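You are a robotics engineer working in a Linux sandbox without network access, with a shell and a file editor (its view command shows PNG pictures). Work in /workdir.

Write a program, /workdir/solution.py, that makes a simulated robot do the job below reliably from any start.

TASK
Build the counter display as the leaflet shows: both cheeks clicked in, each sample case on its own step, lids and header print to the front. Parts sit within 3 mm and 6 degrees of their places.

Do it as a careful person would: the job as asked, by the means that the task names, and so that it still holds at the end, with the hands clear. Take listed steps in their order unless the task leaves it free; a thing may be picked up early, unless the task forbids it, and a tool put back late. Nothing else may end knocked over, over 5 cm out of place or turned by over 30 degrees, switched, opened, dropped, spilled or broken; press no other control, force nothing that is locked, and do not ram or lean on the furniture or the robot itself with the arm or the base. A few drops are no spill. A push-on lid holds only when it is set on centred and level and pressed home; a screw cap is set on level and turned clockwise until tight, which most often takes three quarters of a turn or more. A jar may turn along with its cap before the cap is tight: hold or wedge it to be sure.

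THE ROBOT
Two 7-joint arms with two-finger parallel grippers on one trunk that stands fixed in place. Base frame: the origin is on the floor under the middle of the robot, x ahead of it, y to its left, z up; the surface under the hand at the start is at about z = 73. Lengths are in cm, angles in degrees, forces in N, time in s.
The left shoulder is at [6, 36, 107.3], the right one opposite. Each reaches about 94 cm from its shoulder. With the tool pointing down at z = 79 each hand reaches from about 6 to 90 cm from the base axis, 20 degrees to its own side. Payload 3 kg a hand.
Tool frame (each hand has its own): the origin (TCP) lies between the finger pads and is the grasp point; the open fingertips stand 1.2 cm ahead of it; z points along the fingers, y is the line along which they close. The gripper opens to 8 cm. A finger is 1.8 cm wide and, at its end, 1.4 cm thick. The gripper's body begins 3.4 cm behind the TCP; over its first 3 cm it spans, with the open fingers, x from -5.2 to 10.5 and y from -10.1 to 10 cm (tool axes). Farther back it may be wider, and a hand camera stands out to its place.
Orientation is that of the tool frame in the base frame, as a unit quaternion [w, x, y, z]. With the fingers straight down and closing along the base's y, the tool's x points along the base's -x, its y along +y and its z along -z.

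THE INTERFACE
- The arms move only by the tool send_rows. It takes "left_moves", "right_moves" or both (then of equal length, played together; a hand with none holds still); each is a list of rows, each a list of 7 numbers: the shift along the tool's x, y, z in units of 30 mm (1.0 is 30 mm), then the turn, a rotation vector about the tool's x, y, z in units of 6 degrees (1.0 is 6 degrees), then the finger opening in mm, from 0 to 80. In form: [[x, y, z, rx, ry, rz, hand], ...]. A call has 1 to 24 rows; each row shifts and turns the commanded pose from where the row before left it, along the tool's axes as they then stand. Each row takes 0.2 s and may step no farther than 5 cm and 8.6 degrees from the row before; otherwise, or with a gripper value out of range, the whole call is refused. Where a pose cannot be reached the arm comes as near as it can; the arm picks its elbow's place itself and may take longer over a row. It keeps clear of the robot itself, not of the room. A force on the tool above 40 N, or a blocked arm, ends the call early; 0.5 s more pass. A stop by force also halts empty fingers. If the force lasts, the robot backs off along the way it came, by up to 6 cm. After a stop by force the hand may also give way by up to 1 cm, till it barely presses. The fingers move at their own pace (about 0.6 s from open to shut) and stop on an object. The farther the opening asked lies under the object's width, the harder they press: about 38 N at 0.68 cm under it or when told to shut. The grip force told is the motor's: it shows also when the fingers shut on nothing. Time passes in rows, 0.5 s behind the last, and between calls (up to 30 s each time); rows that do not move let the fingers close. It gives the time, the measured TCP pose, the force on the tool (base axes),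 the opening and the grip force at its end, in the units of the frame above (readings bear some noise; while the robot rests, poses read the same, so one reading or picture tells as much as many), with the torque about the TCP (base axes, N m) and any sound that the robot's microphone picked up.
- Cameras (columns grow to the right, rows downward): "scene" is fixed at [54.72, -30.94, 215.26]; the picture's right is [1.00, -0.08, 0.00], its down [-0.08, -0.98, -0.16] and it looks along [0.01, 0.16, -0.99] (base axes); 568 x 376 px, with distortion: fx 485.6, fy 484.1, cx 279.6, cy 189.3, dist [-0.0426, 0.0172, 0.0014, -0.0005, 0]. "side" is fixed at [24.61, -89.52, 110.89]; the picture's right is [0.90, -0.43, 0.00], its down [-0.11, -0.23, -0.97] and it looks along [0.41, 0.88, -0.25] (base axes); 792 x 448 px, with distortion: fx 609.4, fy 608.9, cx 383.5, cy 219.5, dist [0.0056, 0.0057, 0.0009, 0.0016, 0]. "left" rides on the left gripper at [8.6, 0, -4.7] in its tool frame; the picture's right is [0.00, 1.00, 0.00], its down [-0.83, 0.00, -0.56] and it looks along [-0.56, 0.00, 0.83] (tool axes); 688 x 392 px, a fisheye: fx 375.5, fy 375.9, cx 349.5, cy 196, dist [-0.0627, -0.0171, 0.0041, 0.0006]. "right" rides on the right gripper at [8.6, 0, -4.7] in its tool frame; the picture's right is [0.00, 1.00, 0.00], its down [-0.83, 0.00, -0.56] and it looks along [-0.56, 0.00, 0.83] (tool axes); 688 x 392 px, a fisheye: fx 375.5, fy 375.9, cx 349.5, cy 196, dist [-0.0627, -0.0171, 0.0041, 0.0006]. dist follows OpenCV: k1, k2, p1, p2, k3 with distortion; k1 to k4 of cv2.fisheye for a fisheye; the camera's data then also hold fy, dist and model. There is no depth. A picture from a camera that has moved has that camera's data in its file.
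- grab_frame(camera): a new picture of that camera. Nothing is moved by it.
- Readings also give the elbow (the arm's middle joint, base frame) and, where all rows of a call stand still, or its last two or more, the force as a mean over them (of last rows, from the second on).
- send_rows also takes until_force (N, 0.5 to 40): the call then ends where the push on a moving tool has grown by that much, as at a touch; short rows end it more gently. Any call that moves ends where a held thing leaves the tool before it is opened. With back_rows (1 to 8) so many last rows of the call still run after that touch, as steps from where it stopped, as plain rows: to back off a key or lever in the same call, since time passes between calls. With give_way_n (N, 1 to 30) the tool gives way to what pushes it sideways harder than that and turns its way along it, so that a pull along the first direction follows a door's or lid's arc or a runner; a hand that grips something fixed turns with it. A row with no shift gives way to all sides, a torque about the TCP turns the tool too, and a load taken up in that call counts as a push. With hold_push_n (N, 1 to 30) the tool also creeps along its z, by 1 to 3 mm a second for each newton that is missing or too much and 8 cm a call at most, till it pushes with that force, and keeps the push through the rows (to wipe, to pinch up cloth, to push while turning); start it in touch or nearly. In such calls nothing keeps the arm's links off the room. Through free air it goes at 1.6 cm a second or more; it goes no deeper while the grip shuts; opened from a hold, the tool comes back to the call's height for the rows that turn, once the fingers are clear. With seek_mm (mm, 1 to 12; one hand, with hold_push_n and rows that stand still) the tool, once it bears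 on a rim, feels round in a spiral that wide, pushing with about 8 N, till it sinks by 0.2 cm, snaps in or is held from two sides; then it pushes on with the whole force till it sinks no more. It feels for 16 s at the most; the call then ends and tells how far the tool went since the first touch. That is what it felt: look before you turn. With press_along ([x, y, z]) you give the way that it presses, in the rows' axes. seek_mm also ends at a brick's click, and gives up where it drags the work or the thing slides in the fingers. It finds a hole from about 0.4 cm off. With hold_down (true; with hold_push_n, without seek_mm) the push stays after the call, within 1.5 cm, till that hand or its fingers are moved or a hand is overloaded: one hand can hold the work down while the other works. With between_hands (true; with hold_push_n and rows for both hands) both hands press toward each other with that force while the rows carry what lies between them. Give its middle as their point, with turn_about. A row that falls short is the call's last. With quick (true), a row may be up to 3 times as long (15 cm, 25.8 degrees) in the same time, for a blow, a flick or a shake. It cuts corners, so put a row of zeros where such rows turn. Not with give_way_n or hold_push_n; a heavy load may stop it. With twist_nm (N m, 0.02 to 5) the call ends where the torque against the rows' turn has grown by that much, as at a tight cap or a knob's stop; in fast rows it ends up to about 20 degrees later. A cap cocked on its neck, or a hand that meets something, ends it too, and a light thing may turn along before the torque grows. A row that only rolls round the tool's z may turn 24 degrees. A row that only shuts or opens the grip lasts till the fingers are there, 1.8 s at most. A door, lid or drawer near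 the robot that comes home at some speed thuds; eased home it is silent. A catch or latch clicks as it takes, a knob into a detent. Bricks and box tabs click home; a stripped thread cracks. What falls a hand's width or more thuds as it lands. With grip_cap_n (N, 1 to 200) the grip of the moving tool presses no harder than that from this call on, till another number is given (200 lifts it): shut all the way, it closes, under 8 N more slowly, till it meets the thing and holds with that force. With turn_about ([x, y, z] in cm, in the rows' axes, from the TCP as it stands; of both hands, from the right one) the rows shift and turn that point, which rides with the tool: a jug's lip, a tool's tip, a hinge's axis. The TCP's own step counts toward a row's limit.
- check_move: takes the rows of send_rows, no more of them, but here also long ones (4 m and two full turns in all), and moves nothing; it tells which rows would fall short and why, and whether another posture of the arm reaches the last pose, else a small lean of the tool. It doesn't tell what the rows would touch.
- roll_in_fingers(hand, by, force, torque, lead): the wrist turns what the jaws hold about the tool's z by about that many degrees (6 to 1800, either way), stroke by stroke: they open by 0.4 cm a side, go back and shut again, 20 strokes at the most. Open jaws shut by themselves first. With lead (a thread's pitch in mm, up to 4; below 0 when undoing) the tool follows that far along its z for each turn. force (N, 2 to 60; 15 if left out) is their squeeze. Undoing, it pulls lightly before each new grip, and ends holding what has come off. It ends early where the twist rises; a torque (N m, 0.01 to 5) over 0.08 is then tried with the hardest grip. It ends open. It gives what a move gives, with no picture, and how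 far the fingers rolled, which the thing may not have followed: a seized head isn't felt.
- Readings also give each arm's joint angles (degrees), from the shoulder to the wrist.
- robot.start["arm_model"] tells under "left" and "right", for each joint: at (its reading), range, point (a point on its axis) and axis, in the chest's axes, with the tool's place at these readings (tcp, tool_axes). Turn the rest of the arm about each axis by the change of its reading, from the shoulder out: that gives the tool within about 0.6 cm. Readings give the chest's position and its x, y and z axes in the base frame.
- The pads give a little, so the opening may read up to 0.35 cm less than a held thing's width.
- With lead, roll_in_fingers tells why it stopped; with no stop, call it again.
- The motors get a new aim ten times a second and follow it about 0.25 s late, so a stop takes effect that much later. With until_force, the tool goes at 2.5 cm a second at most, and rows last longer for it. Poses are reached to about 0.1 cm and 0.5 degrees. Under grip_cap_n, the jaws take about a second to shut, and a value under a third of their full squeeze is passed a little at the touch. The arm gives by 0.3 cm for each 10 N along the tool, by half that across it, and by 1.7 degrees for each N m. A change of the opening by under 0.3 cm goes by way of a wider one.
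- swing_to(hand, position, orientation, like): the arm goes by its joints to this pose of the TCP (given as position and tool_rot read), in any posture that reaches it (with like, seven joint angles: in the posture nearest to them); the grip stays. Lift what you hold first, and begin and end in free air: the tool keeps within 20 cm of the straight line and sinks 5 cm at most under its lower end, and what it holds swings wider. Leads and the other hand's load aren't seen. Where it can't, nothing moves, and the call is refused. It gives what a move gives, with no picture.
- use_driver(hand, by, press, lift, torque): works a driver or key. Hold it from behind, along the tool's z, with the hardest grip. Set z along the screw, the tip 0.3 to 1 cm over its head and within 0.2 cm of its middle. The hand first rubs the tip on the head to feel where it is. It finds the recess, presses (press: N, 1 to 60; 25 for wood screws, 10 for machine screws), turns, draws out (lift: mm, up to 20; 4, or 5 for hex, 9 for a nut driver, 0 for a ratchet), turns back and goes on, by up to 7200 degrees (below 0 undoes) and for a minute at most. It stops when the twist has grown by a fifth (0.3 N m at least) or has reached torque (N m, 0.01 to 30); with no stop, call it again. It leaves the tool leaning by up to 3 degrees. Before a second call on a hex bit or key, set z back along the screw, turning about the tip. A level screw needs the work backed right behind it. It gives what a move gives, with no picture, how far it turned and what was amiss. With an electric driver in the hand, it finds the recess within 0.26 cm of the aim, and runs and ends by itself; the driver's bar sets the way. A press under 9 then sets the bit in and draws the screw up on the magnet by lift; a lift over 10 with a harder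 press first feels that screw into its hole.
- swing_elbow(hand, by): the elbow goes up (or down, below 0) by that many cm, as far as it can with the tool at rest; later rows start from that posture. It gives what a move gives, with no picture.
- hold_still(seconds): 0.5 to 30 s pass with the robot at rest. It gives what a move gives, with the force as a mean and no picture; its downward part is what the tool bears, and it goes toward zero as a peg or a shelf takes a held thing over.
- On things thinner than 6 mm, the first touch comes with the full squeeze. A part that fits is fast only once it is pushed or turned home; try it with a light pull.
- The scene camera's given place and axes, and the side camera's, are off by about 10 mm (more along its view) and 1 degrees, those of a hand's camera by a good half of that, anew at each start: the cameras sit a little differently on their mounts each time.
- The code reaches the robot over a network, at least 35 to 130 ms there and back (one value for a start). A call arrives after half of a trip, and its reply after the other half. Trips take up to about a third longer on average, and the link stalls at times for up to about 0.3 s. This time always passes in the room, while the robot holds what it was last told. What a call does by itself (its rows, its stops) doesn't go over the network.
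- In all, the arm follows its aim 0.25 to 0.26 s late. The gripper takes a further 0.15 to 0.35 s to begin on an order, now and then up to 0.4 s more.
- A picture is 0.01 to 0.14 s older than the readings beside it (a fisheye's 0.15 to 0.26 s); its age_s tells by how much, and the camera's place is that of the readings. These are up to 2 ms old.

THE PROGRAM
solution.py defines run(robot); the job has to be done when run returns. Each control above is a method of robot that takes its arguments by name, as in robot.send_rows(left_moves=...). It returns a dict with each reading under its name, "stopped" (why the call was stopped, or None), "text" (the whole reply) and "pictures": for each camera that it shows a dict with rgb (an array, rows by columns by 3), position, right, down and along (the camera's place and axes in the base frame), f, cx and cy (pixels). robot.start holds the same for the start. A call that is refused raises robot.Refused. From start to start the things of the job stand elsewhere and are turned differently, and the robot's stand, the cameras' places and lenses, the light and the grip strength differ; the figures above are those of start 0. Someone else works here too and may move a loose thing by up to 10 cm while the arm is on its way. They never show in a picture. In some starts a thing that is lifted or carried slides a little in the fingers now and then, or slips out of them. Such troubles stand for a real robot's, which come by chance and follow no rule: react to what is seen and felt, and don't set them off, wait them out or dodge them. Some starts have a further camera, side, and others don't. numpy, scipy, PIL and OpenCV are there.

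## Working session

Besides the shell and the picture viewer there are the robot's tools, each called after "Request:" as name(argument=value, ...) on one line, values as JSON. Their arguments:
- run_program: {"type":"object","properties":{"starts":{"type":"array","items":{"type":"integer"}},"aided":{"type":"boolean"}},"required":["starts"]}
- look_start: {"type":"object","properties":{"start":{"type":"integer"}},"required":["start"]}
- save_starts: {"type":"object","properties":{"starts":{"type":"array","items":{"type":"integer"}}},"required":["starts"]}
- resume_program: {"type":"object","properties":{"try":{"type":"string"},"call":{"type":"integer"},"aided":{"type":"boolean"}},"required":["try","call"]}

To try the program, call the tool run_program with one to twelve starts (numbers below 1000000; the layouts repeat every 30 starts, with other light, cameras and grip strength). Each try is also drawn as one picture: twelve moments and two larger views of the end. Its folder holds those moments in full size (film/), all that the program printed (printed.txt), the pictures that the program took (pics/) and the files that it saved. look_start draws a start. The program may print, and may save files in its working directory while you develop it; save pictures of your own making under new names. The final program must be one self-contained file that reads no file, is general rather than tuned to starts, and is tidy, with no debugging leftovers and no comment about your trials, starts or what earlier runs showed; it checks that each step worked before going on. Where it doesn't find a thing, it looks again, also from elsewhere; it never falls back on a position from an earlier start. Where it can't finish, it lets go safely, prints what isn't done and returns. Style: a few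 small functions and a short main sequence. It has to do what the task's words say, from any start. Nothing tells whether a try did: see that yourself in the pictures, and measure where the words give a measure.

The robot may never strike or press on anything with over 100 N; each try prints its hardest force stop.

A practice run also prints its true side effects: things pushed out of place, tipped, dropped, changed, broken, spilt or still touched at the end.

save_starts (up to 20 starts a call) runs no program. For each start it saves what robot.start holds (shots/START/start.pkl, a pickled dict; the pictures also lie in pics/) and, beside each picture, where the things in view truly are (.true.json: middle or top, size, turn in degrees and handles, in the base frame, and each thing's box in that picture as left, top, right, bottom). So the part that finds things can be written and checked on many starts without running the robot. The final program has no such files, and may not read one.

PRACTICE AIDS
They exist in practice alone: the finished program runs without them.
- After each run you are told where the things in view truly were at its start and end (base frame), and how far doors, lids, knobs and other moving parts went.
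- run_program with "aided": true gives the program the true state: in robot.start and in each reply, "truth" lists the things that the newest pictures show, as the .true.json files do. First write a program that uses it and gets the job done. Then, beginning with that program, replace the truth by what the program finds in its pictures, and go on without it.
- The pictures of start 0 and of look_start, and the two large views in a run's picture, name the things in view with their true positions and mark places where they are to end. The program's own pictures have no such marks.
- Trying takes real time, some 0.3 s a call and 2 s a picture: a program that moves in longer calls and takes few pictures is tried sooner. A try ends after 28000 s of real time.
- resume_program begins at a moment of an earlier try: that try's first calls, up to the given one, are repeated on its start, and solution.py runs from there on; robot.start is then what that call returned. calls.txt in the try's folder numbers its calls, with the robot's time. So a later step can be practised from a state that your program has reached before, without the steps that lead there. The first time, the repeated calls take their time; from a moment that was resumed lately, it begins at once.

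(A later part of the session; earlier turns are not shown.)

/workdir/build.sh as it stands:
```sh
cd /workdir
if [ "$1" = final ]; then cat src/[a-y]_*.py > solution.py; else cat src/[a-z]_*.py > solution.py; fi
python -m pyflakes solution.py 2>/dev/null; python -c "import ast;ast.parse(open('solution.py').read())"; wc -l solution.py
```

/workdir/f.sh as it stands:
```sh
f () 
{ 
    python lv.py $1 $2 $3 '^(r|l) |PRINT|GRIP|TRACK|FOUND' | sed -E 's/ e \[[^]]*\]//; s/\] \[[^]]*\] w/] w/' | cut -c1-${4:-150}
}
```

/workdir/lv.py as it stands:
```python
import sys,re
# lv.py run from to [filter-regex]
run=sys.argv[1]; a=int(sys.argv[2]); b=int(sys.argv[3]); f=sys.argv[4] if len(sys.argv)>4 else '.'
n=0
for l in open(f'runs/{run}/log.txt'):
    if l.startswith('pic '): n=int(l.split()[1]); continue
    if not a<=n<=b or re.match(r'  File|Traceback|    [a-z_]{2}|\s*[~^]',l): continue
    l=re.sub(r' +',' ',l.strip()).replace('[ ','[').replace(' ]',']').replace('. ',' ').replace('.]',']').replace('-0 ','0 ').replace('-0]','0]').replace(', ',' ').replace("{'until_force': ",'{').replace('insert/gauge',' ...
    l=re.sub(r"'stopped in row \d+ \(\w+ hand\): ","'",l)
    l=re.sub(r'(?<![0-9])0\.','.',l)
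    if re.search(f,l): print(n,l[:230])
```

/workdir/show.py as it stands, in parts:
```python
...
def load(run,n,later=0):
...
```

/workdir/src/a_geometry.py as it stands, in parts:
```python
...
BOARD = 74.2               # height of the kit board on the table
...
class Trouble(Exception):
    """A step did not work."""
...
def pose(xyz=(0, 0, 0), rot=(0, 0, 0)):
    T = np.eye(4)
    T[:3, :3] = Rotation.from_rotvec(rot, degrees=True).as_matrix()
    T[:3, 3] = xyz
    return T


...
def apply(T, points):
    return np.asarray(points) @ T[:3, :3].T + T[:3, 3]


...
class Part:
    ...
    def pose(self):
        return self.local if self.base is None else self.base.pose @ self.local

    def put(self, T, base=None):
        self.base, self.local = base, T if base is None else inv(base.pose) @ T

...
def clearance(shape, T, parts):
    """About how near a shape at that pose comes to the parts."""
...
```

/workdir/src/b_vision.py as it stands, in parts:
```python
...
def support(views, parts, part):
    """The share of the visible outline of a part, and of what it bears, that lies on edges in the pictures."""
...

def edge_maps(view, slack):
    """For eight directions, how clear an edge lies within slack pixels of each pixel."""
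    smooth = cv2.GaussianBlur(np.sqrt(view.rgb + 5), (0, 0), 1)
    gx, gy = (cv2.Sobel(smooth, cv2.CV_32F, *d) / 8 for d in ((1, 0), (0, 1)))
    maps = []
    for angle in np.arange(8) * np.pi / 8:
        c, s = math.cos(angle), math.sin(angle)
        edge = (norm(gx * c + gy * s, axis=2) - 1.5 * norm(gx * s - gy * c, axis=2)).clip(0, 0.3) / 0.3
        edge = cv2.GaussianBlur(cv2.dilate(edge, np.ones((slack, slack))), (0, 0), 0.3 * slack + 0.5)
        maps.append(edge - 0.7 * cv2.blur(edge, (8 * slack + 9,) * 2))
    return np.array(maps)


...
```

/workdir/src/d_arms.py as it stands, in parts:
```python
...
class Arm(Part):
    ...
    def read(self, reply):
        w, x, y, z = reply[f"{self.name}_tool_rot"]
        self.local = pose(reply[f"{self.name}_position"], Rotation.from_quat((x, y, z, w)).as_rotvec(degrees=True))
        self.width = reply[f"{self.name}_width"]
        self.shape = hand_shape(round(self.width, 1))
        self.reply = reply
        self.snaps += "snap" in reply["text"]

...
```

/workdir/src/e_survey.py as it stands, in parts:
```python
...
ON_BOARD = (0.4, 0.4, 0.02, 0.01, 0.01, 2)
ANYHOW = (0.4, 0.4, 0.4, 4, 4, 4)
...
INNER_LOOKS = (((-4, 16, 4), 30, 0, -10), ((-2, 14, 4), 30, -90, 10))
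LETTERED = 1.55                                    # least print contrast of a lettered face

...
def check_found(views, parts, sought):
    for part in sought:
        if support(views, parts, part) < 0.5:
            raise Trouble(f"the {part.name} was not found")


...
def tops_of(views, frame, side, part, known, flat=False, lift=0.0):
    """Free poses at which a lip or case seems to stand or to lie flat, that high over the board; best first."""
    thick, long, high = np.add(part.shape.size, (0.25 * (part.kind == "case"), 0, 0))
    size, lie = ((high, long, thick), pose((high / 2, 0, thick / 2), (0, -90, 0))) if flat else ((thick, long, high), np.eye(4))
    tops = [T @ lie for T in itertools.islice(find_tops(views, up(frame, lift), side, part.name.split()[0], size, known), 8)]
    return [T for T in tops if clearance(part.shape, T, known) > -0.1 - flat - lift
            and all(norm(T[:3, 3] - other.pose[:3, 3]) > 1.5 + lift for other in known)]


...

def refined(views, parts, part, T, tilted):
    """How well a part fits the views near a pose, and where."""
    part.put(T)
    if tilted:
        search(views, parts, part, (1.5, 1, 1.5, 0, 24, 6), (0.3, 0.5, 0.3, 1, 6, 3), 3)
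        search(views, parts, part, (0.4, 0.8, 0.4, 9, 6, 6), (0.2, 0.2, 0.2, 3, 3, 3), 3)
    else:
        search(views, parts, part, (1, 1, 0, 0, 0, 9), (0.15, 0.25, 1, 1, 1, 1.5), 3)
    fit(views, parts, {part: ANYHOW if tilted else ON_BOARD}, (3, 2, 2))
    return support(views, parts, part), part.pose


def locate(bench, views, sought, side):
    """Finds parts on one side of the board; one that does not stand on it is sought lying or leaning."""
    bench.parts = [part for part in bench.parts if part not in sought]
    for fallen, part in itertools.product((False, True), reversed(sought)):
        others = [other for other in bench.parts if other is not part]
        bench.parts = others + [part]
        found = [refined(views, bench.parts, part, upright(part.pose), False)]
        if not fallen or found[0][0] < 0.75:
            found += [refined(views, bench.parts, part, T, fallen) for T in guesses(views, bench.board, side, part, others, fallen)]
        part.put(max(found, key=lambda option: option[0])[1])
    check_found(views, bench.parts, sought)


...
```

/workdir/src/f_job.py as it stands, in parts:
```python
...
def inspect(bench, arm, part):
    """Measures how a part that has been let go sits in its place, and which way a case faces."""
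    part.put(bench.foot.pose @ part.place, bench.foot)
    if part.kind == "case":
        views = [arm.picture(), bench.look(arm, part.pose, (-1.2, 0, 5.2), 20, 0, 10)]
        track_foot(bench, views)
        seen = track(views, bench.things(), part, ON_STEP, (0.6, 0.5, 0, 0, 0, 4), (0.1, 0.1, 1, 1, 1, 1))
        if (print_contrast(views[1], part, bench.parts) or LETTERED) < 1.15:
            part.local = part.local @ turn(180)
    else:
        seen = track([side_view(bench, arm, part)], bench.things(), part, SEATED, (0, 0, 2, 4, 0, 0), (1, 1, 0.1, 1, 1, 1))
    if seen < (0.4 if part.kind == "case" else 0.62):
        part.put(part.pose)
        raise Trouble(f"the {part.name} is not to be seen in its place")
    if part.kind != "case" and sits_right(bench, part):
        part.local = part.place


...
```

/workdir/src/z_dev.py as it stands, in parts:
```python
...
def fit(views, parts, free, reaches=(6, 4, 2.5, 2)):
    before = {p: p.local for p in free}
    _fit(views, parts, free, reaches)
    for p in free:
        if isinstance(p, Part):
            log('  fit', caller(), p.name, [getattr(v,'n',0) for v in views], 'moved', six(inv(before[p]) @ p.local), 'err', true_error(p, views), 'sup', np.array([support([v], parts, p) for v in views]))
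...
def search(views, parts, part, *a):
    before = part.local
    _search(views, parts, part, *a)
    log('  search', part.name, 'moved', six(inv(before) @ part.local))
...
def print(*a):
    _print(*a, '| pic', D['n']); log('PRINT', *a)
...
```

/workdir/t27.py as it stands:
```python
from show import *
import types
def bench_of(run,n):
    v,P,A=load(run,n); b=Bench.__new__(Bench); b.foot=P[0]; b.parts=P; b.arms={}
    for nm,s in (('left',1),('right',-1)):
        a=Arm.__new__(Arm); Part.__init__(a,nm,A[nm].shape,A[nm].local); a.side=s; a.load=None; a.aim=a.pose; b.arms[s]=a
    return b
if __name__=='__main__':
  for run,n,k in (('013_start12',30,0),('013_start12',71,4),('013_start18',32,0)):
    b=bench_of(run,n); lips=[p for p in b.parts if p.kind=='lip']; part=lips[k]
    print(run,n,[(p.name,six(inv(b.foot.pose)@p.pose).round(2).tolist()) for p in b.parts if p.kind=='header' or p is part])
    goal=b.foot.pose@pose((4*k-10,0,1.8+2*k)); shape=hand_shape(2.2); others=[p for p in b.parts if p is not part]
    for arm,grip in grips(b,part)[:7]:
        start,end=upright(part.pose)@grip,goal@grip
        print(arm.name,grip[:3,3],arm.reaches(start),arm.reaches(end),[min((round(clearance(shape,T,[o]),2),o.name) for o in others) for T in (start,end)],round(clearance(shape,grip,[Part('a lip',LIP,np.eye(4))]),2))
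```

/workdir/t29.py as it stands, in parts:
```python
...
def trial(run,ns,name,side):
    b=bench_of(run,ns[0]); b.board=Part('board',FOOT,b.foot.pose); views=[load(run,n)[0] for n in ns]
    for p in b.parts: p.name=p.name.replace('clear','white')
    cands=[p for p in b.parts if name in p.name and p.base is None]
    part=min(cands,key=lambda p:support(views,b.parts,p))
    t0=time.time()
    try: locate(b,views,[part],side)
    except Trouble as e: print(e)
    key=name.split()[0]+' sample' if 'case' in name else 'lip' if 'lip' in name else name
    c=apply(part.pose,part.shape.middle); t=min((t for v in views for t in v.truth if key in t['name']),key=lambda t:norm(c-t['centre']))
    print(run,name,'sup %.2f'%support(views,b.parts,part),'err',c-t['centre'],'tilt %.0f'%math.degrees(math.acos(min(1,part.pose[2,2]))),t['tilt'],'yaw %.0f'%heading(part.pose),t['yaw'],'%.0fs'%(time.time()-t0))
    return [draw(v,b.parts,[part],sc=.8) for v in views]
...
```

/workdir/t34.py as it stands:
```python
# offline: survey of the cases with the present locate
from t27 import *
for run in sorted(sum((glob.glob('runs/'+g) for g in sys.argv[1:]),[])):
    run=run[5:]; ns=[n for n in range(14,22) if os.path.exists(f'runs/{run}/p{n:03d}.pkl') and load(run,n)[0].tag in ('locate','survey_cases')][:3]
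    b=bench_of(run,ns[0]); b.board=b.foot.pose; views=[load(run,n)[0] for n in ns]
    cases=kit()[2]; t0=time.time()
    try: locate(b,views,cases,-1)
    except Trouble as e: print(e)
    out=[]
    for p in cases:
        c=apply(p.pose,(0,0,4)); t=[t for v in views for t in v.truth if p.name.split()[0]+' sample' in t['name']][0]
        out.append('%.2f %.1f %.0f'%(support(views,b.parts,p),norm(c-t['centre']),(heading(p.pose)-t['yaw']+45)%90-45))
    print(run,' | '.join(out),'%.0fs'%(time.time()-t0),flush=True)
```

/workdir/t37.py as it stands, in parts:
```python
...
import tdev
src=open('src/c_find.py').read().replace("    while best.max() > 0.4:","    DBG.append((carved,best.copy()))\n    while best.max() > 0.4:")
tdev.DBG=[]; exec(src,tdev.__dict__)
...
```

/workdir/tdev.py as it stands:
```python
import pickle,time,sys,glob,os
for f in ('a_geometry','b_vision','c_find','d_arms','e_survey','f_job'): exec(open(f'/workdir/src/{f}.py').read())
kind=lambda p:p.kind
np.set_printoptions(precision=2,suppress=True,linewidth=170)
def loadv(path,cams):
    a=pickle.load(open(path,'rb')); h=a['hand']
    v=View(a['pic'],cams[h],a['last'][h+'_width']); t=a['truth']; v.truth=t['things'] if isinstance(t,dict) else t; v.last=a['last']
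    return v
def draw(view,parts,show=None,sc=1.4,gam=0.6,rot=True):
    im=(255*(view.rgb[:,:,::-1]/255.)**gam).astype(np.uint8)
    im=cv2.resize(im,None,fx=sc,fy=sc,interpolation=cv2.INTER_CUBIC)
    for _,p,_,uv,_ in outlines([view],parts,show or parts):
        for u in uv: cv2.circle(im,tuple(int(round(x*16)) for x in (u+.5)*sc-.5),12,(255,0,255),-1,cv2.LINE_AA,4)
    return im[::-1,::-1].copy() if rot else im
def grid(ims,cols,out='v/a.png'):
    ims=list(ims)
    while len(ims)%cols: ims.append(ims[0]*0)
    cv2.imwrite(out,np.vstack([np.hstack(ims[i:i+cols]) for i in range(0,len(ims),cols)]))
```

View /workdir/v/a.png

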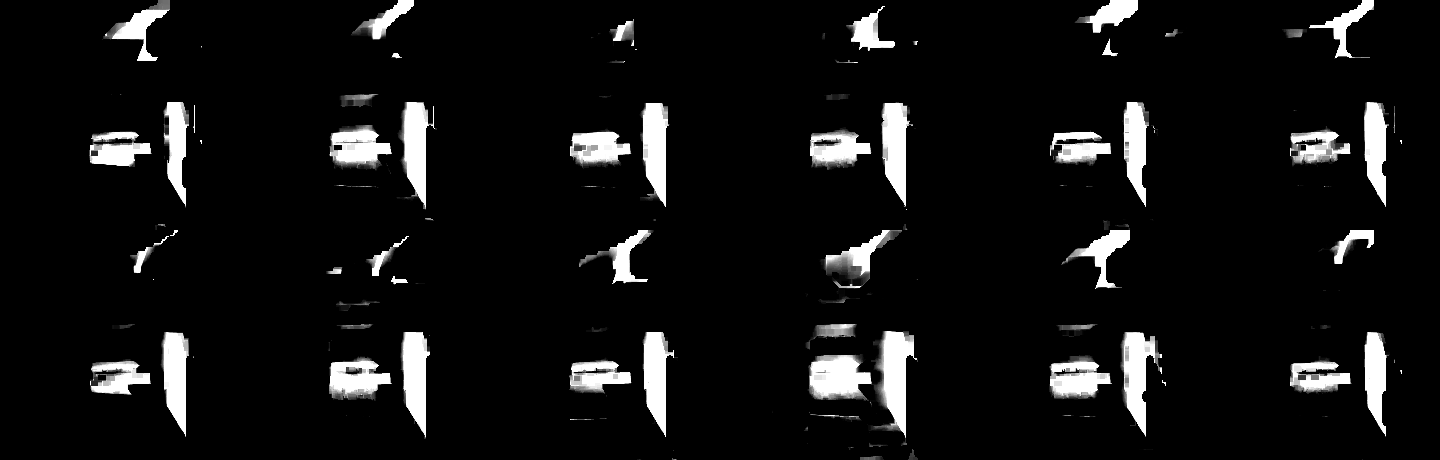

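```bash
cd /workdir && cat > ed.py <<'EOF'
def sub(f, a, b, n=1):
    s=open(f).read(); assert s.count(a)>=1, (f,a); assert n==0 or s.count(a)==n, (f,a,s.count(a)); open(f,'w').write(s.replace(a,b))
def swap(f, start, end, text):
    s=open(f).read(); a=s.index(start); b=s.index(end,a+1) if end else len(s); open(f,'w').write(s[:a]+text+s[b:])
A,B,C,D,E,F,G,H,Z=['src/'+n+'.py' for n in 'a_geometry b_vision c_find d_arms e_survey f_job g_rescue h_main z_dev'.split()]
EOF
python - <<'EOF'
from ed import *
sub(B,"def edge_maps(view, slack):","@functools.lru_cache(16)\ndef edge_maps(view, slack):")
sub(C,"while best.max() > 0.4:","while best.max() > 0.3:")
sub(E,"LETTERED = 1.55 ","LETTERED = 1.5  ")
sub(F,"or LETTERED) < 1.15:","or LETTERED) < 0.85 * LETTERED:")
sub(E,"""    return [T for T in tops if clearance(part.shape, T, known) > -0.1 - flat - lift
            and all(norm(T[:3, 3] - other.pose[:3, 3]) > 1.5 + lift for other in known)]""",
"""    return [T for T in tops if clearance(part.shape, T, [other for other in known if other.kind != part.kind]) > -0.1 - flat
            and all(norm(T[:3, 3] - other.pose[:3, 3]) > 1.5 + abs(lift) for other in known)]""")
swap(E,"def refined(","def locate(",'''def refined(views, parts, part, T, tilted):
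    """How well a part fits the views near a pose, and where; it may not lie inside another part or the board."""
    part.put(T)
    if tilted:
        search(views, parts, part, (1.5, 1, 1.5, 0, 24, 6), (0.3, 0.5, 0.3, 1, 6, 3), 3)
        search(views, parts, part, (0.4, 0.8, 0.4, 9, 6, 6), (0.2, 0.2, 0.2, 3, 3, 3), 3)
    else:
        search(views, parts, part, (2, 1.5, 0, 0, 0, 14), (0.2, 0.3, 1, 1, 1, 2), 3)
    fit(views, parts, {part: ANYHOW if tilted else ON_BOARD}, (3, 2, 2))
    sunk = min(clearance(part.shape, part.pose, [other for other in parts if other is not part]),
               apply(part.pose, part.shape.points)[:, 2].min() - BOARD + 1.2 * (apply(part.pose, part.shape.middle)[2] < BOARD + 1))
    return support(views, parts, part) * (sunk > -0.35), part.pose


''')
sub(E,"        if support(views, parts, part) < 0.5:\n            raise Trouble(f\"the {part.name} was not found\")","        if support(views, parts, part) < 0.55:\n            raise Trouble(f\"the {part.name} was not found\")")
EOF
(python t34.py '013_start1*' '013_start6' '010_start7' '010_start2' '010_start13' > /tmp/a1 2>&1 &) ; python t34.py '013_start2*' '009_start0' '009_start23'; sleep 10; cat /tmp/a1; sed -i "s/b.board=Part('board',FOOT,b.foot.pose)/b.board=b.foot.pose/" t29.py; python t29.py
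```

```text
009_start0 0.76 0.1 1 | 0.92 0.1 1 | 0.90 0.1 -0 | 0.87 0.1 1 | 0.90 0.2 0 6s
009_start23 0.84 0.2 -0 | 0.94 0.1 0 | 0.86 0.2 -0 | 0.77 0.1 -0 | 0.86 0.3 -1 8s
013_start20 0.79 0.1 -0 | 0.91 0.1 0 | 0.81 0.1 -0 | 0.84 0.3 1 | 0.89 0.1 -1 23s
013_start21 0.87 0.1 0 | 0.87 0.0 1 | 0.82 0.2 -0 | 0.87 0.1 0 | 0.92 0.0 -1 24s
013_start24 0.87 0.1 -0 | 0.90 0.1 1 | 0.78 0.1 -0 | 0.82 0.2 -0 | 0.80 0.1 -1 9s
013_start25 0.79 0.0 1 | 0.91 0.1 1 | 0.86 0.1 -0 | 0.92 0.1 0 | 0.76 0.1 1 7s
013_start26 0.79 0.1 0 | 0.93 0.1 0 | 0.76 0.1 -0 | 0.83 0.1 -0 | 0.89 0.1 -0 8s
013_start27 0.76 0.1 1 | 0.93 0.1 0 | 0.86 0.0 -0 | 0.79 0.1 1 | 0.85 0.1 0 7s
013_start29 0.84 0.2 -1 | 0.91 0.1 1 | 0.84 0.2 -1 | 0.93 0.3 -0 | 0.84 0.3 -0 7s
010_start13 0.88 0.0 -0 | 0.91 0.1 1 | 0.89 0.0 -0 | 0.86 0.0 0 | 0.90 0.0 -1 7s
010_start2 0.89 0.1 -0 | 0.90 0.1 0 | 0.91 0.1 -0 | 0.84 0.0 -0 | 0.78 0.0 0 9s
010_start7 0.86 0.1 -0 | 0.90 0.1 1 | 0.89 0.3 1 | 0.90 0.1 0 | 0.83 0.2 0 9s
013_start11 0.89 0.1 0 | 0.92 0.1 1 | 0.86 0.1 -0 | 0.91 0.1 0 | 0.88 0.1 -0 9s
013_start12 0.88 0.1 -0 | 0.93 0.1 0 | 0.89 0.1 -0 | 0.92 0.1 0 | 0.86 0.1 -1 9s
013_start18 0.76 0.1 0 | 0.93 0.1 1 | 0.82 0.1 -1 | 0.87 0.3 1 | 0.86 0.1 -1 9s
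013_start19 0.85 0.1 -0 | 0.91 0.2 0 | 0.76 0.1 -0 | 0.80 0.1 1 | 0.84 0.1 -1 9s
013_start6 0.84 0.1 0 | 0.89 0.1 1 | 0.78 0.1 0 | 0.81 0.1 0 | 0.91 0.1 -0 9s
013_start18 red case sup 0.84 err [ 0.1  -0.12  0.19] tilt 89 90 yaw -1 -91.0 13s
013_start26 lip sup 0.92 err [ 0.12 -0.05  0.13] tilt 93 90 yaw 15 -75.0 33s
011_start7 yellow case sup 0.71 err [-0.01 -2.23  0.03] tilt 2 0 yaw -86 -177.0 17s
013_start19 lip sup 0.74 err [ 4.6  -4.88 -0.27] tilt 5 6 yaw 87 -87.0 34s
013_start19 right cheek sup 0.76 err [ 0.06 -0.22 -0.14] tilt 1 0 yaw 90 -90.0 17s
013_start27 green case sup 0.89 err [ 0.16 -0.05 -0.03] tilt 0 0 yaw 3 -87.0 3s
013_start12 lip sup 0.91 err [ 0.08 -0.01  0.  ] tilt 0 0 yaw 0 -90.0 3s
```

View /workdir/v/a.png

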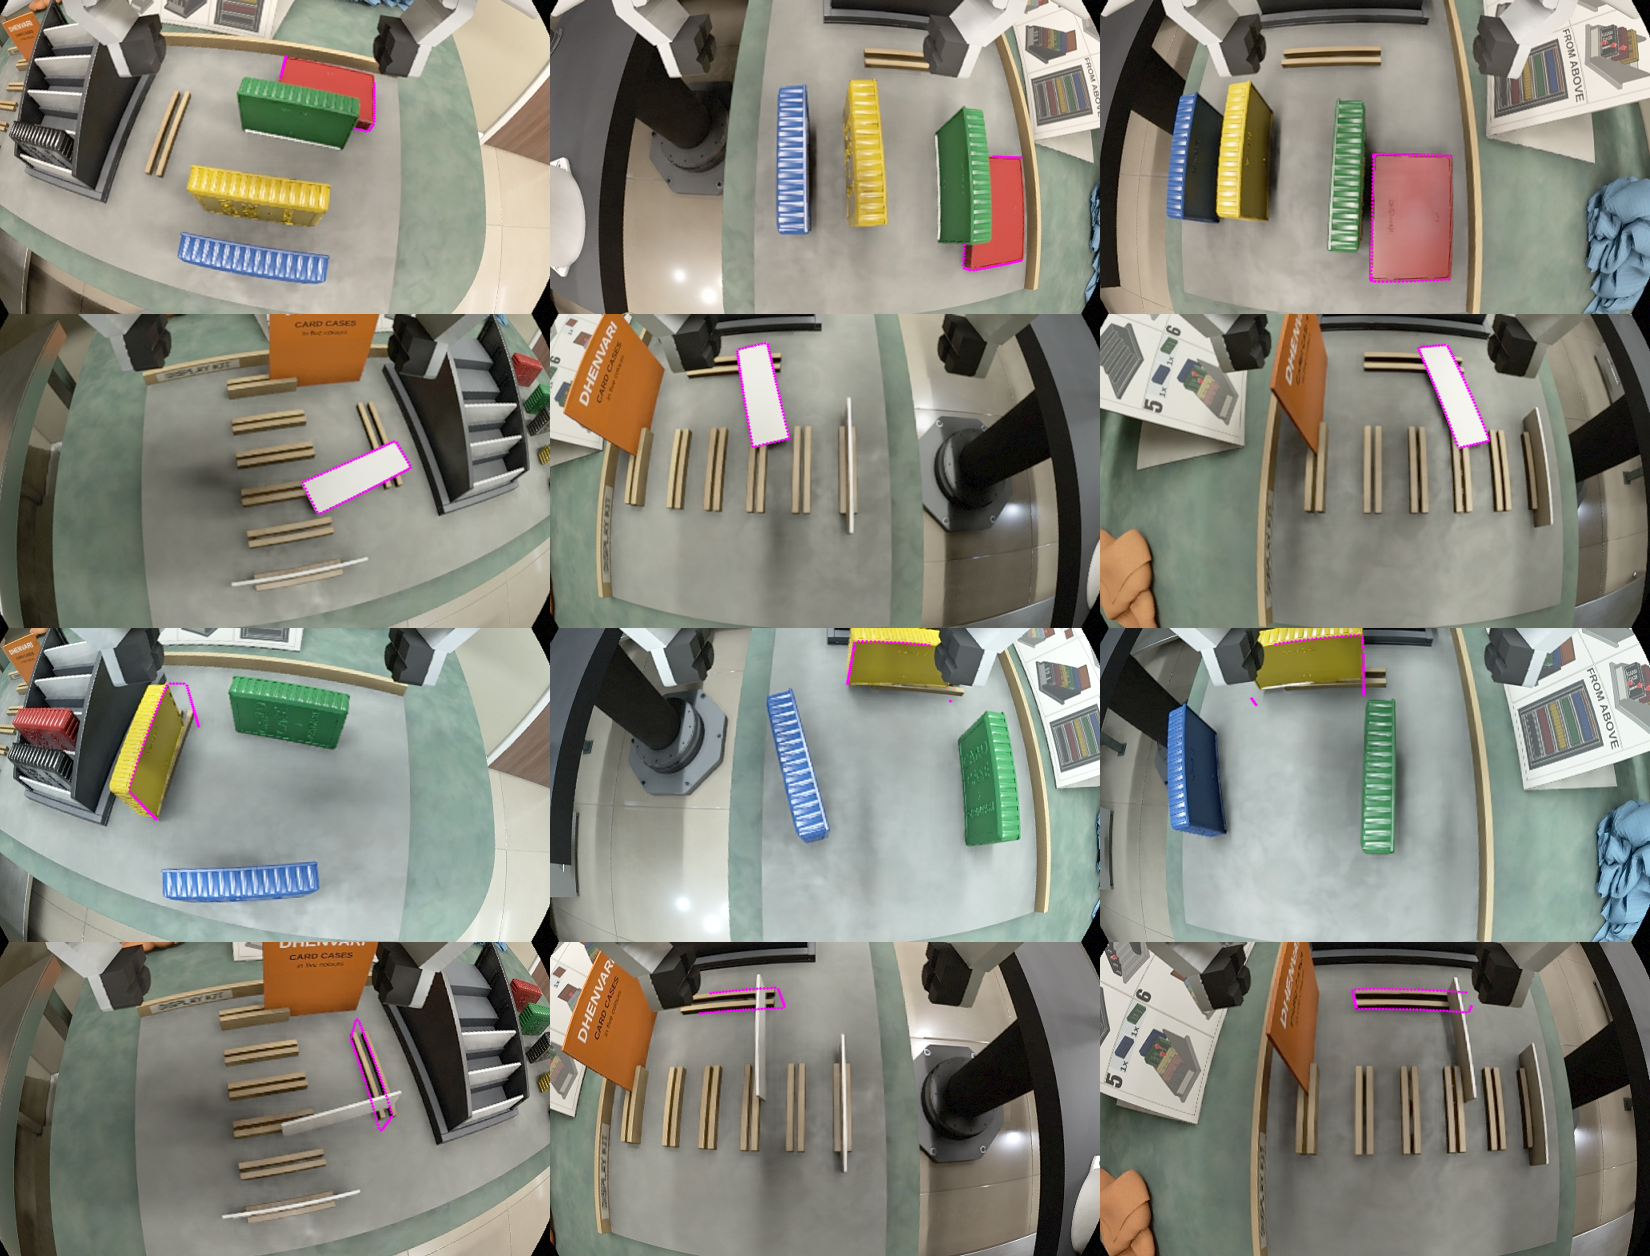

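```bash
cd /workdir && sh build.sh
```

```text
1304 solution.py
```

Request:
run_program(starts=[29,7,23,14], aided=true)

```text
start 29: the program ran to its end; ended at 909 s after 594 calls; force stops 0; side effects: none; picture: runs/020_start29/film.png
truly, at the start (base frame, cm): display lip middle [53.3, 28.0, 76.1], turned -90.0 degrees; display lip middle [57.9, 28.0, 76.1], turned -90.0 degrees; display lip middle [62.5, 28.0, 76.1], turned -90.0 degrees; display lip middle [67.1, 28.0, 76.1], turned -90.0 degrees; display lip middle [71.7, 28.0, 76.1], turned -90.0 degrees; black sample case middle [65.5, -27.5, 78.2], turned -88.0 degrees; red sample case middle [77.7, -27.8, 78.2], turned -92.0 degrees; yellow sample case middle [59.4, -27.2, 78.2], turned -88.0 degrees; green sample case middle [72.5, -31.0, 78.2], turned 92.0 degrees; blue sample case middle [53.9, -29.1, 78.2], turned -89.0 degrees; header card middle [77.1, 28.0, 81.8], turned -90.0 degrees; left cheek middle [66.8, 14.8, 82.0], turned -90.0 degrees; right cheek middle [66.8, -13.8, 82.0], turned -90.0 degrees; stepped display foot middle [67.8, 0.5, 79.1], turned -90.0 degrees; display kit board middle [65.8, 0.5, 74.8], turned -90.0 degrees
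truly, at the end (base frame, cm): display lip middle [73.5, 1.3, 85.9], turned -89.0 degrees; display lip middle [69.6, 1.2, 83.9], turned -89.0 degrees; display lip middle [65.6, 1.2, 81.9], turned -89.0 degrees; display lip middle [61.6, 1.1, 79.9], turned -89.0 degrees; display lip middle [57.6, 1.0, 77.9], turned -89.0 degrees; black sample case middle [59.5, 0.9, 80.0], turned -89.0 degrees; red sample case middle [63.6, 1.1, 82.0], turned -89.0 degrees; yellow sample case middle [67.5, 1.1, 84.0], turned -90.0 degrees; green sample case middle [71.4, 1.3, 86.0], turned -89.0 degrees; blue sample case middle [75.6, 1.3, 88.0], turned -89.0 degrees; header card middle [77.6, 1.4, 91.6], turned -89.0 degrees; left cheek middle [67.5, 7.9, 82.6], turned -89.0 degrees; right cheek middle [67.8, -5.6, 82.6], turned -89.0 degrees
t 906.3 pics 99 cpu 165 | pic 99

start 7: the program ran to its end; ended at 1087 s after 681 calls; force stops 0; side effects: none; picture: runs/020_start7/film.png
truly, at the start (base frame, cm): display lip middle [58.3, 18.0, 76.1], turned -90.0 degrees; display lip middle [62.9, 18.0, 76.1], turned -90.0 degrees; display lip middle [67.5, 18.0, 76.1], turned -90.0 degrees; display lip middle [72.1, 18.0, 76.1], turned -90.0 degrees; display lip middle [76.7, 18.0, 76.1], turned -90.0 degrees; black sample case middle [70.5, -37.5, 78.2], turned -88.0 degrees; red sample case middle [82.7, -37.8, 78.2], turned -92.0 degrees; yellow sample case middle [65.3, -38.8, 78.2], turned 95.0 degrees; green sample case middle [76.6, -37.4, 78.2], turned -92.0 degrees; blue sample case middle [57.7, -36.3, 78.2], turned -76.0 degrees; header card middle [82.1, 18.0, 81.8], turned -90.0 degrees; left cheek middle [71.8, 4.8, 82.0], turned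 -90.0 degrees; right cheek middle [71.8, -23.8, 82.0], turned -90.0 degrees; stepped display foot middle [72.8, -9.5, 79.1], turned -90.0 degrees; display kit board middle [70.8, -9.5, 74.8], turned -90.0 degrees
truly, at the end (base frame, cm): display lip middle [78.5, -9.3, 85.9], turned -91.0 degrees; display lip middle [74.6, -9.1, 83.9], turned -91.0 degrees; display lip middle [70.6, -9.1, 81.9], turned -91.0 degrees; display lip middle [66.6, -9.0, 79.9], turned -91.0 degrees; display lip middle [62.5, -9.1, 77.9], turned -91.0 degrees; black sample case middle [64.7, -9.1, 80.0], turned -91.0 degrees; red sample case middle [68.4, -9.1, 82.0], turned -90.0 degrees; yellow sample case middle [72.4, -9.1, 84.0], turned -91.0 degrees; green sample case middle [76.4, -9.1, 86.0], turned -90.0 degrees; blue sample case middle [80.5, -9.2, 88.0], turned -90.0 degrees; header card middle [82.5, -9.2, 91.6], turned -91.0 degrees; left cheek middle [72.7, -2.4, 82.6], turned -91.0 degrees; right cheek middle [72.5, -16.0, 82.6], turned -91.0 degrees; reject base with a missing corner middle [42.0, 61.0, 86.1], turned 98.0 degrees; ribbed case lid middle [27.0, 64.0, 86.4], turned -7.0 degrees; card case middle [27.0, 64.0, 86.1], turned -7.0 degrees
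the green case slipped out of the right hand | pic 77
the green case slipped out of the right hand | pic 86
the fingers met something at the blue case | pic 100
t 1084.3 pics 120 cpu 156 | pic 120

start 23: the program ran to its end; ended at 865 s after 519 calls; force stops 0; side effects: none; picture: runs/020_start23/film.png
truly, at the start (base frame, cm): display lip middle [58.3, 18.0, 76.1], turned -90.0 degrees; display lip middle [62.9, 18.0, 76.1], turned -90.0 degrees; display lip middle [67.5, 18.0, 76.1], turned -90.0 degrees; display lip middle [72.1, 18.0, 76.1], turned -90.0 degrees; display lip middle [76.7, 18.0, 76.1], turned -90.0 degrees; black sample case middle [70.2, -35.8, 78.2], turned 86.0 degrees; red sample case middle [82.7, -37.9, 78.2], turned -92.0 degrees; yellow sample case middle [63.8, -35.4, 78.2], turned 87.0 degrees; green sample case middle [76.6, -37.4, 78.2], turned -92.0 degrees; blue sample case middle [58.3, -37.9, 78.2], turned -88.0 degrees; header card middle [82.1, 18.0, 81.8], turned -90.0 degrees; left cheek middle [71.8, 4.8, 82.0], turned -90.0 degrees; right cheek middle [71.8, -23.8, 82.0], turned -90.0 degrees; stepped display foot middle [72.8, -9.5, 79.1], turned -90.0 degrees; display kit board middle [70.8, -9.5, 74.8], turned -90.0 degrees
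truly, at the end (base frame, cm): display lip middle [78.4, -9.4, 85.9], turned -90.0 degrees; display lip middle [74.5, -9.3, 83.9], turned -90.0 degrees; display lip middle [70.5, -9.3, 81.9], turned -90.0 degrees; display lip middle [66.4, -9.3, 79.9], turned -90.0 degrees; display lip middle [62.5, -9.4, 77.9], turned -90.0 degrees; black sample case middle [64.5, -9.4, 80.0], turned -90.0 degrees; red sample case middle [68.7, -9.3, 82.0], turned -90.0 degrees; yellow sample case middle [72.6, -9.4, 84.0], turned -90.0 degrees; green sample case middle [76.4, -9.4, 86.0], turned -90.0 degrees; blue sample case middle [80.4, -9.4, 88.0], turned -90.0 degrees; header card middle [82.5, -9.4, 91.6], turned -90.0 degrees; left cheek middle [72.5, -2.6, 82.6], turned -90.0 degrees; right cheek middle [72.5, -16.2, 82.6], turned -90.0 degrees; reject base with a missing corner middle [42.0, 61.0, 86.1], turned 98.0 degrees; ribbed case lid middle [27.0, 64.0, 86.4], turned -7.0 degrees; card case middle [27.0, 64.0, 86.1], turned -7.0 degrees
t 861.1 pics 87 cpu 122 | pic 87

start 14: the program ran to its end; ended at 530 s after 346 calls; force stops 0; side effects: none; picture: runs/020_start14/film.png
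truly, at the start (base frame, cm): display lip middle [38.3, 18.0, 76.1], turned -90.0 degrees; display lip middle [42.9, 18.0, 76.1], turned -90.0 degrees; display lip middle [47.5, 18.0, 76.1], turned -90.0 degrees; display lip middle [52.1, 18.0, 76.1], turned -90.0 degrees; display lip middle [56.7, 18.0, 76.1], turned -90.0 degrees; black sample case middle [50.5, -37.5, 78.2], turned -88.0 degrees; red sample case middle [62.7, -37.8, 78.2], turned -92.0 degrees; yellow sample case middle [44.4, -37.2, 78.2], turned -88.0 degrees; green sample case middle [56.6, -37.4, 78.2], turned -92.0 degrees; blue sample case middle [38.3, -37.9, 78.2], turned -88.0 degrees; header card middle [62.1, 18.0, 81.8], turned -90.0 degrees; left cheek middle [51.8, 4.8, 82.0], turned -90.0 degrees; right cheek middle [51.8, -23.8, 82.0], turned -90.0 degrees; stepped display foot middle [52.8, -9.5, 79.1], turned -90.0 degrees; display kit board middle [50.8, -9.5, 74.8], turned -90.0 degrees
truly, at the end (base frame, cm): display lip middle [38.3, 18.0, 76.1], turned -90.0 degrees; display lip middle [42.9, 18.0, 76.1], turned -90.0 degrees; display lip middle [47.5, 18.0, 76.1], turned -90.0 degrees; display lip middle [39.5, -1.6, 74.3], turned 62.0 degrees; display lip middle [42.8, -14.5, 77.9], turned -81.0 degrees; black sample case middle [50.5, -37.5, 78.2], turned -88.0 degrees; red sample case middle [62.7, -37.9, 78.2], turned -92.0 degrees; yellow sample case middle [44.4, -37.2, 78.2], turned -88.0 degrees; green sample case middle [56.6, -37.4, 78.2], turned -92.0 degrees; blue sample case middle [38.3, -37.9, 78.2], turned -88.0 degrees; header card middle [62.6, 10.6, 81.8], turned -90.0 degrees; left cheek middle [51.7, -6.2, 82.6], turned -81.0 degrees; right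 cheek middle [53.7, -19.6, 82.6], turned -81.0 degrees; open cardboard box middle [53.2, 80.7, 93.0], turned 0.0 degrees; stepped display foot middle [52.7, -12.9, 79.1], turned -81.0 degrees
the white lip was not found | pic 15
the foot is no longer where it was | pic 44
the white lip cannot be made out in the fingers | pic 47
the white lip cannot be made out in the fingers | pic 50
the white lip is not to be seen in its place | pic 55
the fingers missed the white lip | pic 59
no hand can take the white lip to its place | pic 63
the left hand finds no place to look from | pic 63
the left hand finds no place to look from | pic 63
the left hand finds no place to look from | pic 63
Stopped: the white lip could not be put in.  Not in place: white lip, white lip, white lip, white lip, black case, red case, yellow case, green case, blue case, header | pic 63
t 528.5 pics 63 cpu 85 | pic 63
```

```bash
cd /workdir && python vd.py '020*' 2>&1 | cut -c1-220; . ./f.sh; grep FOUND runs/020_start14/log.txt | cut -c1-170 | head -5; f 020_start14 41 47 170 | head -50; python show.py 020_start14 3 0.8 13 14 15 42 43 44
```

```text
020_start7 foot [72.6, -9.2] -91 lips 5 dz 0.0 | bla 0.10,-0.05  red -0.20,0.00  yel -0.20,0.05  gre -0.20,0.10  blu -0.10,0.06
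020_start14 foot [52.7, -12.9] -81 lips 0 dz 0.0 | bla 1.98,-23.95 z-1.8 YAW-7!!  red 9.97,-26.26 z-3.8 YAW-11!!  yel -12.00,-22.70 z-5.8 YAW-7!!  gre -3.98,-24.81 z-7.8 YAW-11!!  blu -26.13,-22.44 z-9.8 YAW-7!!  hea 3.4
020_start23 foot [72.5, -9.4] -90 lips 5 dz 0.0 | bla 0.00,-0.05  red 0.20,0.05  yel 0.10,-0.05  gre -0.10,-0.05  blu -0.10,-0.04
020_start29 foot [67.6, 1.2] -89 lips 5 dz 0.0 | bla -0.10,-0.15  red -0.00,-0.03  yel -0.10,-0.09  gre -0.20,0.04  blu 0.00,-0.04
FOUND [('left cheek', 0.87), ('right cheek', 0.79)]
FOUND [('header', 0.82)]
FOUND [('white lip', 0.74), ('white lip', 0.6), ('white lip', 0.7), ('white lip', 0.52), ('white lip', 0.85)]
FOUND [('header', 0.8)]
FOUND [('white lip', 0.66), ('white lip', 0.73), ('white lip', 0.81), ('white lip', 0.74), ('white lip', 0.82)]
41 TRACK inspect foot moved [0 .13 0 0 0 -.47] err [-.06 .06 0 .43 0] sup .90
41 TRACK inspect white lip moved [.01 0 .02 -.37 -.02 .1] err [.04 -.1 .01 -.46 0] sup .81
41 GRIP white lip left [0 2.5 2.8] tips 1.60 lean 0 cpu .1
41 l pick 1 [42.56 -6.7 87.96] F [.6 -.8 -1.2] w 2.26 t 299.7
41 l pick 8 [51.82 20.46 88.22] F [-.4 .0 -1.4] w 2.26 t 301.9
41 l pick 2 [52.23 20.36 80.45] F [.3 -.3 1.2] w 2.26 t 302.8
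42 TRACK pick white lip moved [-.07 0 0 0 -.01 .02] err [-.06 -.01 0 .24 0] sup .82
42 l pick 1 [52.01 20.44 79.91] F [-1.0 -.1 .2] w 2.26 t 305.1
42 l pick 6 {4} [52.09 20.57 77.04] F [.7 -.5 .3] w 2.26 t 306.9
42 l pick 4 [52.09 20.57 77.03] F [-.1 -.9 -.7] w .24 t 308.4
42 l insert 3 [52.08 20.6 79.01] F [-.2 -.4 -.9] w .24 t 309.6
42 l insert 3 [51.76 20.55 91.14] F [-.2 .2 -1.4] w .24 t 310.9
42 l insert 7 [47.16 -6.92 91.03] F [.7 5.7 1.4] w .28 t 312.9
42 l insert 1 [46.7 -6.98 88.83] F [.1 2.8 .2] w .25 t 313.6
42 r gauge 3 [38.27 -21.73 101.95] F [-.5 .3 -1.2] w 7.98 t 314.8
44 TRACK gauge foot moved [-.19 -1.53 0 0 0 4.49] err [-.25 1.93 0 -4.08 0] sup .33
44 PRINT the foot is no longer where it was
44 l look_again 1 [46.68 -6.98 90.28] F [.4 -.2 -.1] w .25 t 320.0
44 l look_again 14 [44.71 42.17 109.61] F [.5 .2 .2] w .25 t 323.5
44 r look_again 12 [29.88 1.93 95.9] F [.3 .7 -.8] w 7.98 t 327.0
45 TRACK look_again foot moved [.02 -1.92 0 0 0 4.12] err [-.07 .02 0 .04 0] sup .95
45 l insert 3 [44.65 42.18 111.65] F [.2 -.1 -.6] w .25 t 330.2
45 r insert 13 [45.08 -41.79 110] F [-.6 .9 -.8] w 7.98 t 334.4
45 l insert 15 [46.22 -11.38 90.25] F [-.8 3.3 .5] w .25 t 338.0
45 l insert 1 [46.21 -11.28 88.91] F [-1.9 3.1 4.3] w .26 t 338.8
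45 r gauge 13 [40.16 -27.48 101.79] F [.2 -.3 -.2] w 7.98 t 342.7
47 TRACK gauge foot moved [-.01 -.06 0 0 0 -.15] err [-.07 -.04 0 -.11 0] sup .92
47 TRACK gauge white lip moved [0 -1.42 -1.69 -.79 0 -.01] err [1.36 -8.41 .23 -.93 128] sup .37
47 PRINT the white lip cannot be made out in the fingers
47 l look_again 1 [46.4 -11.24 91.95] F [.5 .2 .2] w .26 t 348.3
47 l look_again 15 [44.95 42.13 109.65] F [.1 -1.0 .8] w .26 t 352.6
47 r look_again 13 [29.07 -1.29 95.9] F [-.7 .5 .1] w 7.98 t 355.8
```

View /workdir/v/a.png

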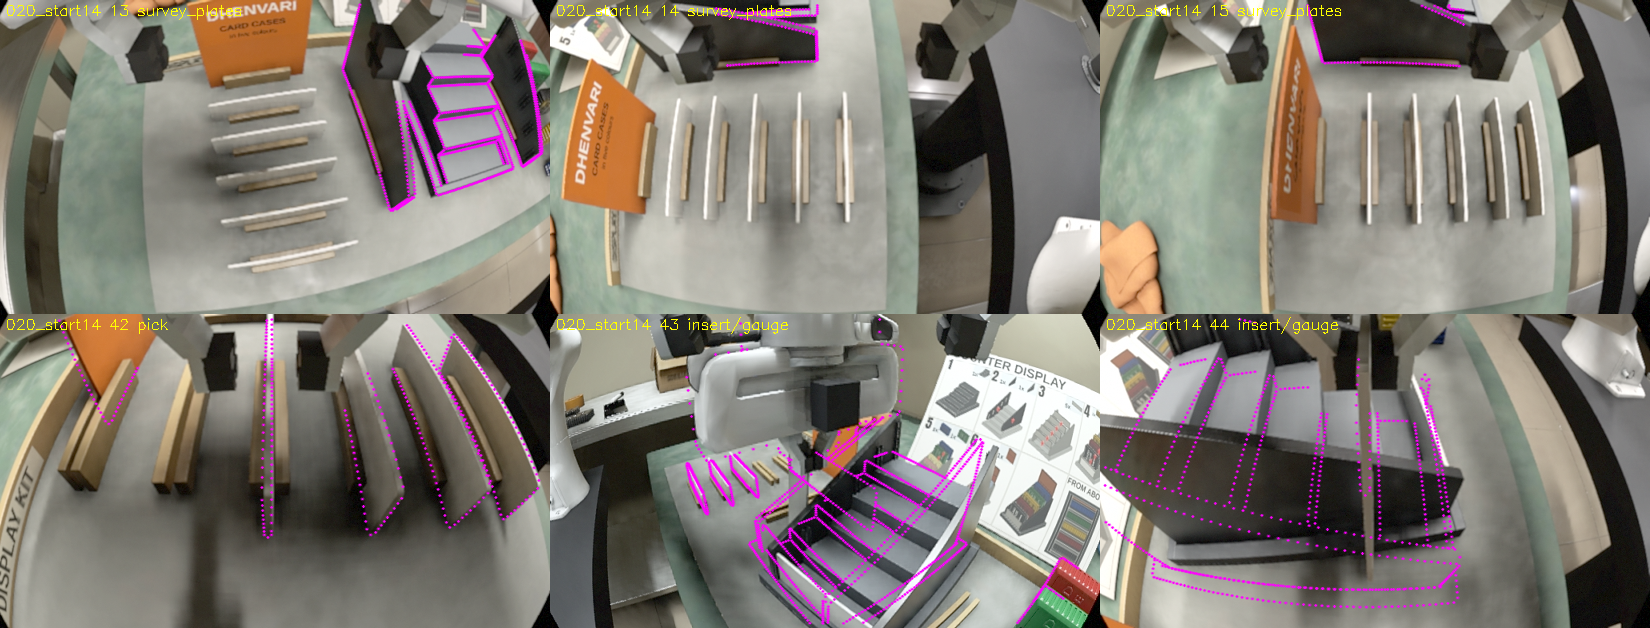

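```bash
cd /workdir && python - <<'EOF'
from show import *
for n in (42,43,44,45,46,47,49,50):
    v,P,A=load('020_start14',n)
    h=A['left'].pose
    print(n,v.tag,'hand',h[:3,3],[((np.array(t['centre'])-h[:3,3]).round(1).tolist(),t['yaw'],t['tilt']) for t in v.truth if 'lip' in t['name'] and norm(np.array(t['centre'])-h[:3,3])<9])
EOF
python show.py 020_start14 2 1.2 43p 46p; . ./f.sh; f 020_start7 75 79 150 | grep -v TRACK | head -24;  f 020_start7 85 88 150 | head -20; f 020_start7 99 101 150 | head -14
```

```text
42 pick hand [52.2  20.36 80.44] [([-4.7, -2.4, -4.3], -90.0, 0), ([-0.1, -2.4, -4.3], -90.0, 0)]
43 insert/gauge hand [46.7  -6.98 88.83] [([0.0, 2.5, -4.6], 92.0, 96)]
44 insert/gauge hand [46.7  -6.98 88.88] [([0.0, 2.5, -4.7], 92.0, 97)]
45 look_again hand [ 44.71  42.17 109.61] [([-2.5, -0.1, -4.7], -177.0, 97)]
46 insert/gauge hand [ 46.21 -11.28  88.91] [([-0.7, 4.5, -2.9], 100.0, 128)]
47 insert/gauge hand [ 46.24 -11.28  88.86] [([-0.7, 4.5, -2.9], 100.0, 128)]
49 insert/gauge hand [46.11 -9.94 90.55] [([-0.7, 4.5, -2.8], 99.0, 129)]
50 insert/gauge hand [46.12 -9.93 90.56] [([-0.7, 4.5, -2.9], 99.0, 129)]
75 r read_face 8 [74.15 -37.28 89.42] F [-.1 .1 .8] w 7.94 t 690.6
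76 GRIP green case right [0 0 5.7] tips 4.50 lean 0 cpu .1
76 r pick 13 [76.31 -37.23 85.39] F [.7 -.3 .2] w 3.35 t 695.8
77 r pick 1 [76.51 -37.3 84.79] F [.1 .1 .0] w 3.35 t 698.1
77 r pick 10 {4} [76.63 -37.22 79.88] F [-.1 .2 -.4] w 3.35 t 700.7
77 r pick 4 [76.63 -37.22 79.87] F [.5 .8 .2] w 2.46 t 702.5
77 r insert 3 [76.55 -37.27 81.82] F [.2 .9 -.3] w 2.46 t 703.6
77 r insert 5 [76.43 -37.21 98.34] F [-.5 -.6 -.9] w .01 t 705.6 ['heard: thud']
77 PRINT the green case slipped out of the right hand
77 r look_again 4 [76.51 -37.24 98.35] F [.1 -.3 .1] w 3.3 t 707.4
77 r look_again 3 [76.41 -37.25 103.26] F [.4 -.3 -.5] w 3.3 t 708.6
77 l look_again 16 [60.42 -16.98 99.47] F [-.2 .4 .1] w 8.0 t 712.5
78 l look_again 16 [45.33 41.83 109.95] F [.6 .1 .1] w 8.0 t 718.4
78 r look_again 18 [60.82 -.43 99.49] F [.3 -.8 -1.1] w 7.97 t 722.6
79 r look_again/relocate 10 [64.18 -38.16 99.58] F [-.5 .3 .8] w 7.97 t 730.0
85 TRACK read_face green case moved [-.01 .09 .01 0 .37 .46] err [-.02 .14 .01 -.24 0] sup .83
85 GRIP green case right [0 0 5.7] tips 4.50 lean 0 cpu .1
85 r pick 13 [76.49 -35.12 85.16] F [-.4 -.7 -.2] w 3.3 t 760.4
86 TRACK pick green case moved [-.14 .05 0 0 -.02 -.47] err [-.16 .2 .01 -.71 0] sup .82
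86 r pick 1 [76.23 -34.98 84.79] F [.4 -.6 .2] w 3.3 t 762.7
86 r pick 10 {4} [76.05 -35.08 79.78] F [.1 -.1 .1] w 3.3 t 765.3
86 r pick 4 [76.13 -35.09 79.81] F [-.1 -.8 .6] w 2.46 t 767.1
86 r insert 3 [76.23 -34.99 81.8] F [1.1 -.5 -.4] w 2.46 t 768.3
86 r insert 5 [76.15 -35.06 98.48] F [.2 .6 -.6] w 2.46 t 770.3
86 r insert 7 [76.31 -16.88 98.24] F [1.0 2.4 .2] w .0 t 772.1 ['heard: thud' 'the held thing left the tool']
86 PRINT the green case slipped out of the right hand
86 r look_again 4 [76.37 -17.31 98.23] F [.2 -.3 -.2] w 3.32 t 773.9
86 r look_again 3 [76.37 -17.21 103.2] F [.0 -.2 -.2] w 3.32 t 775.1
86 r look_again 12 [44.94 -42.05 110.28] F [.1 -.2 -.2] w 3.32 t 778.2
86 l look_again 16 [60.73 -17.11 99.4] F [.7 1.1 .0] w 8.0 t 782.0
87 l look_again 16 [45.21 41.78 109.93] F [.0 .1 .6] w 8.0 t 787.0
87 r look_again 12 [60.48 -.99 99.11] F [.0 -.1 .1] w 7.98 t 790.0
88 TRACK look_again foot moved [.01 0 0 0 0 0] err [-.09 .02 0 .29 0] sup .86
88 r look_again/relocate 10 [64.3 -38.4 99.32] F [.0 .7 .7] w 7.98 t 796.4
99 TRACK read_face blue case moved [.08 .02 0 0 .23 -.87] err [-.08 .14 -.01 .47 0] sup .82
99 GRIP blue case right [0 0 5.77] tips 4.50 lean 5 cpu .1
99 r pick 13 [57.34 -36.13 85.32] F [-.2 .4 -.4] w 3.32 t 878.6
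100 TRACK pick blue case moved [-.27 .05 0 0 -.06 .26] err [-.36 .12 0 .74 0] sup .67
100 r pick 1 [57.3 -36.15 84.79] F [.4 .4 -.3] w 3.32 t 881.0
100 r pick 10 {4} [57.24 -36.28 83.51] F [.7 -.7 -1.0] w 3.32 t 882.6 ['touch']
100 PRINT the fingers met something at the blue case
100 r look_again 4 [57.22 -36.28 83.51] F [-.3 -.3 .8] w 3.32 t 884.0
100 r look_again 3 [57.23 -36.35 88.54] F [-.4 -.4 -.8] w 3.32 t 885.2
100 r look_again 15 [45.02 -42.08 110.07] F [-.1 .3 .3] w 3.32 t 888.9
100 l look_again 16 [60.53 -17.27 99.31] F [.1 -.1 .9] w 8.0 t 892.7
101 l look_again 16 [45.12 41.98 110.28] F [.2 -.5 .2] w 8.0 t 897.8
101 r look_again 12 [60.27 -.72 99.25] F [-.4 .0 .3] w 7.97 t 900.8
```

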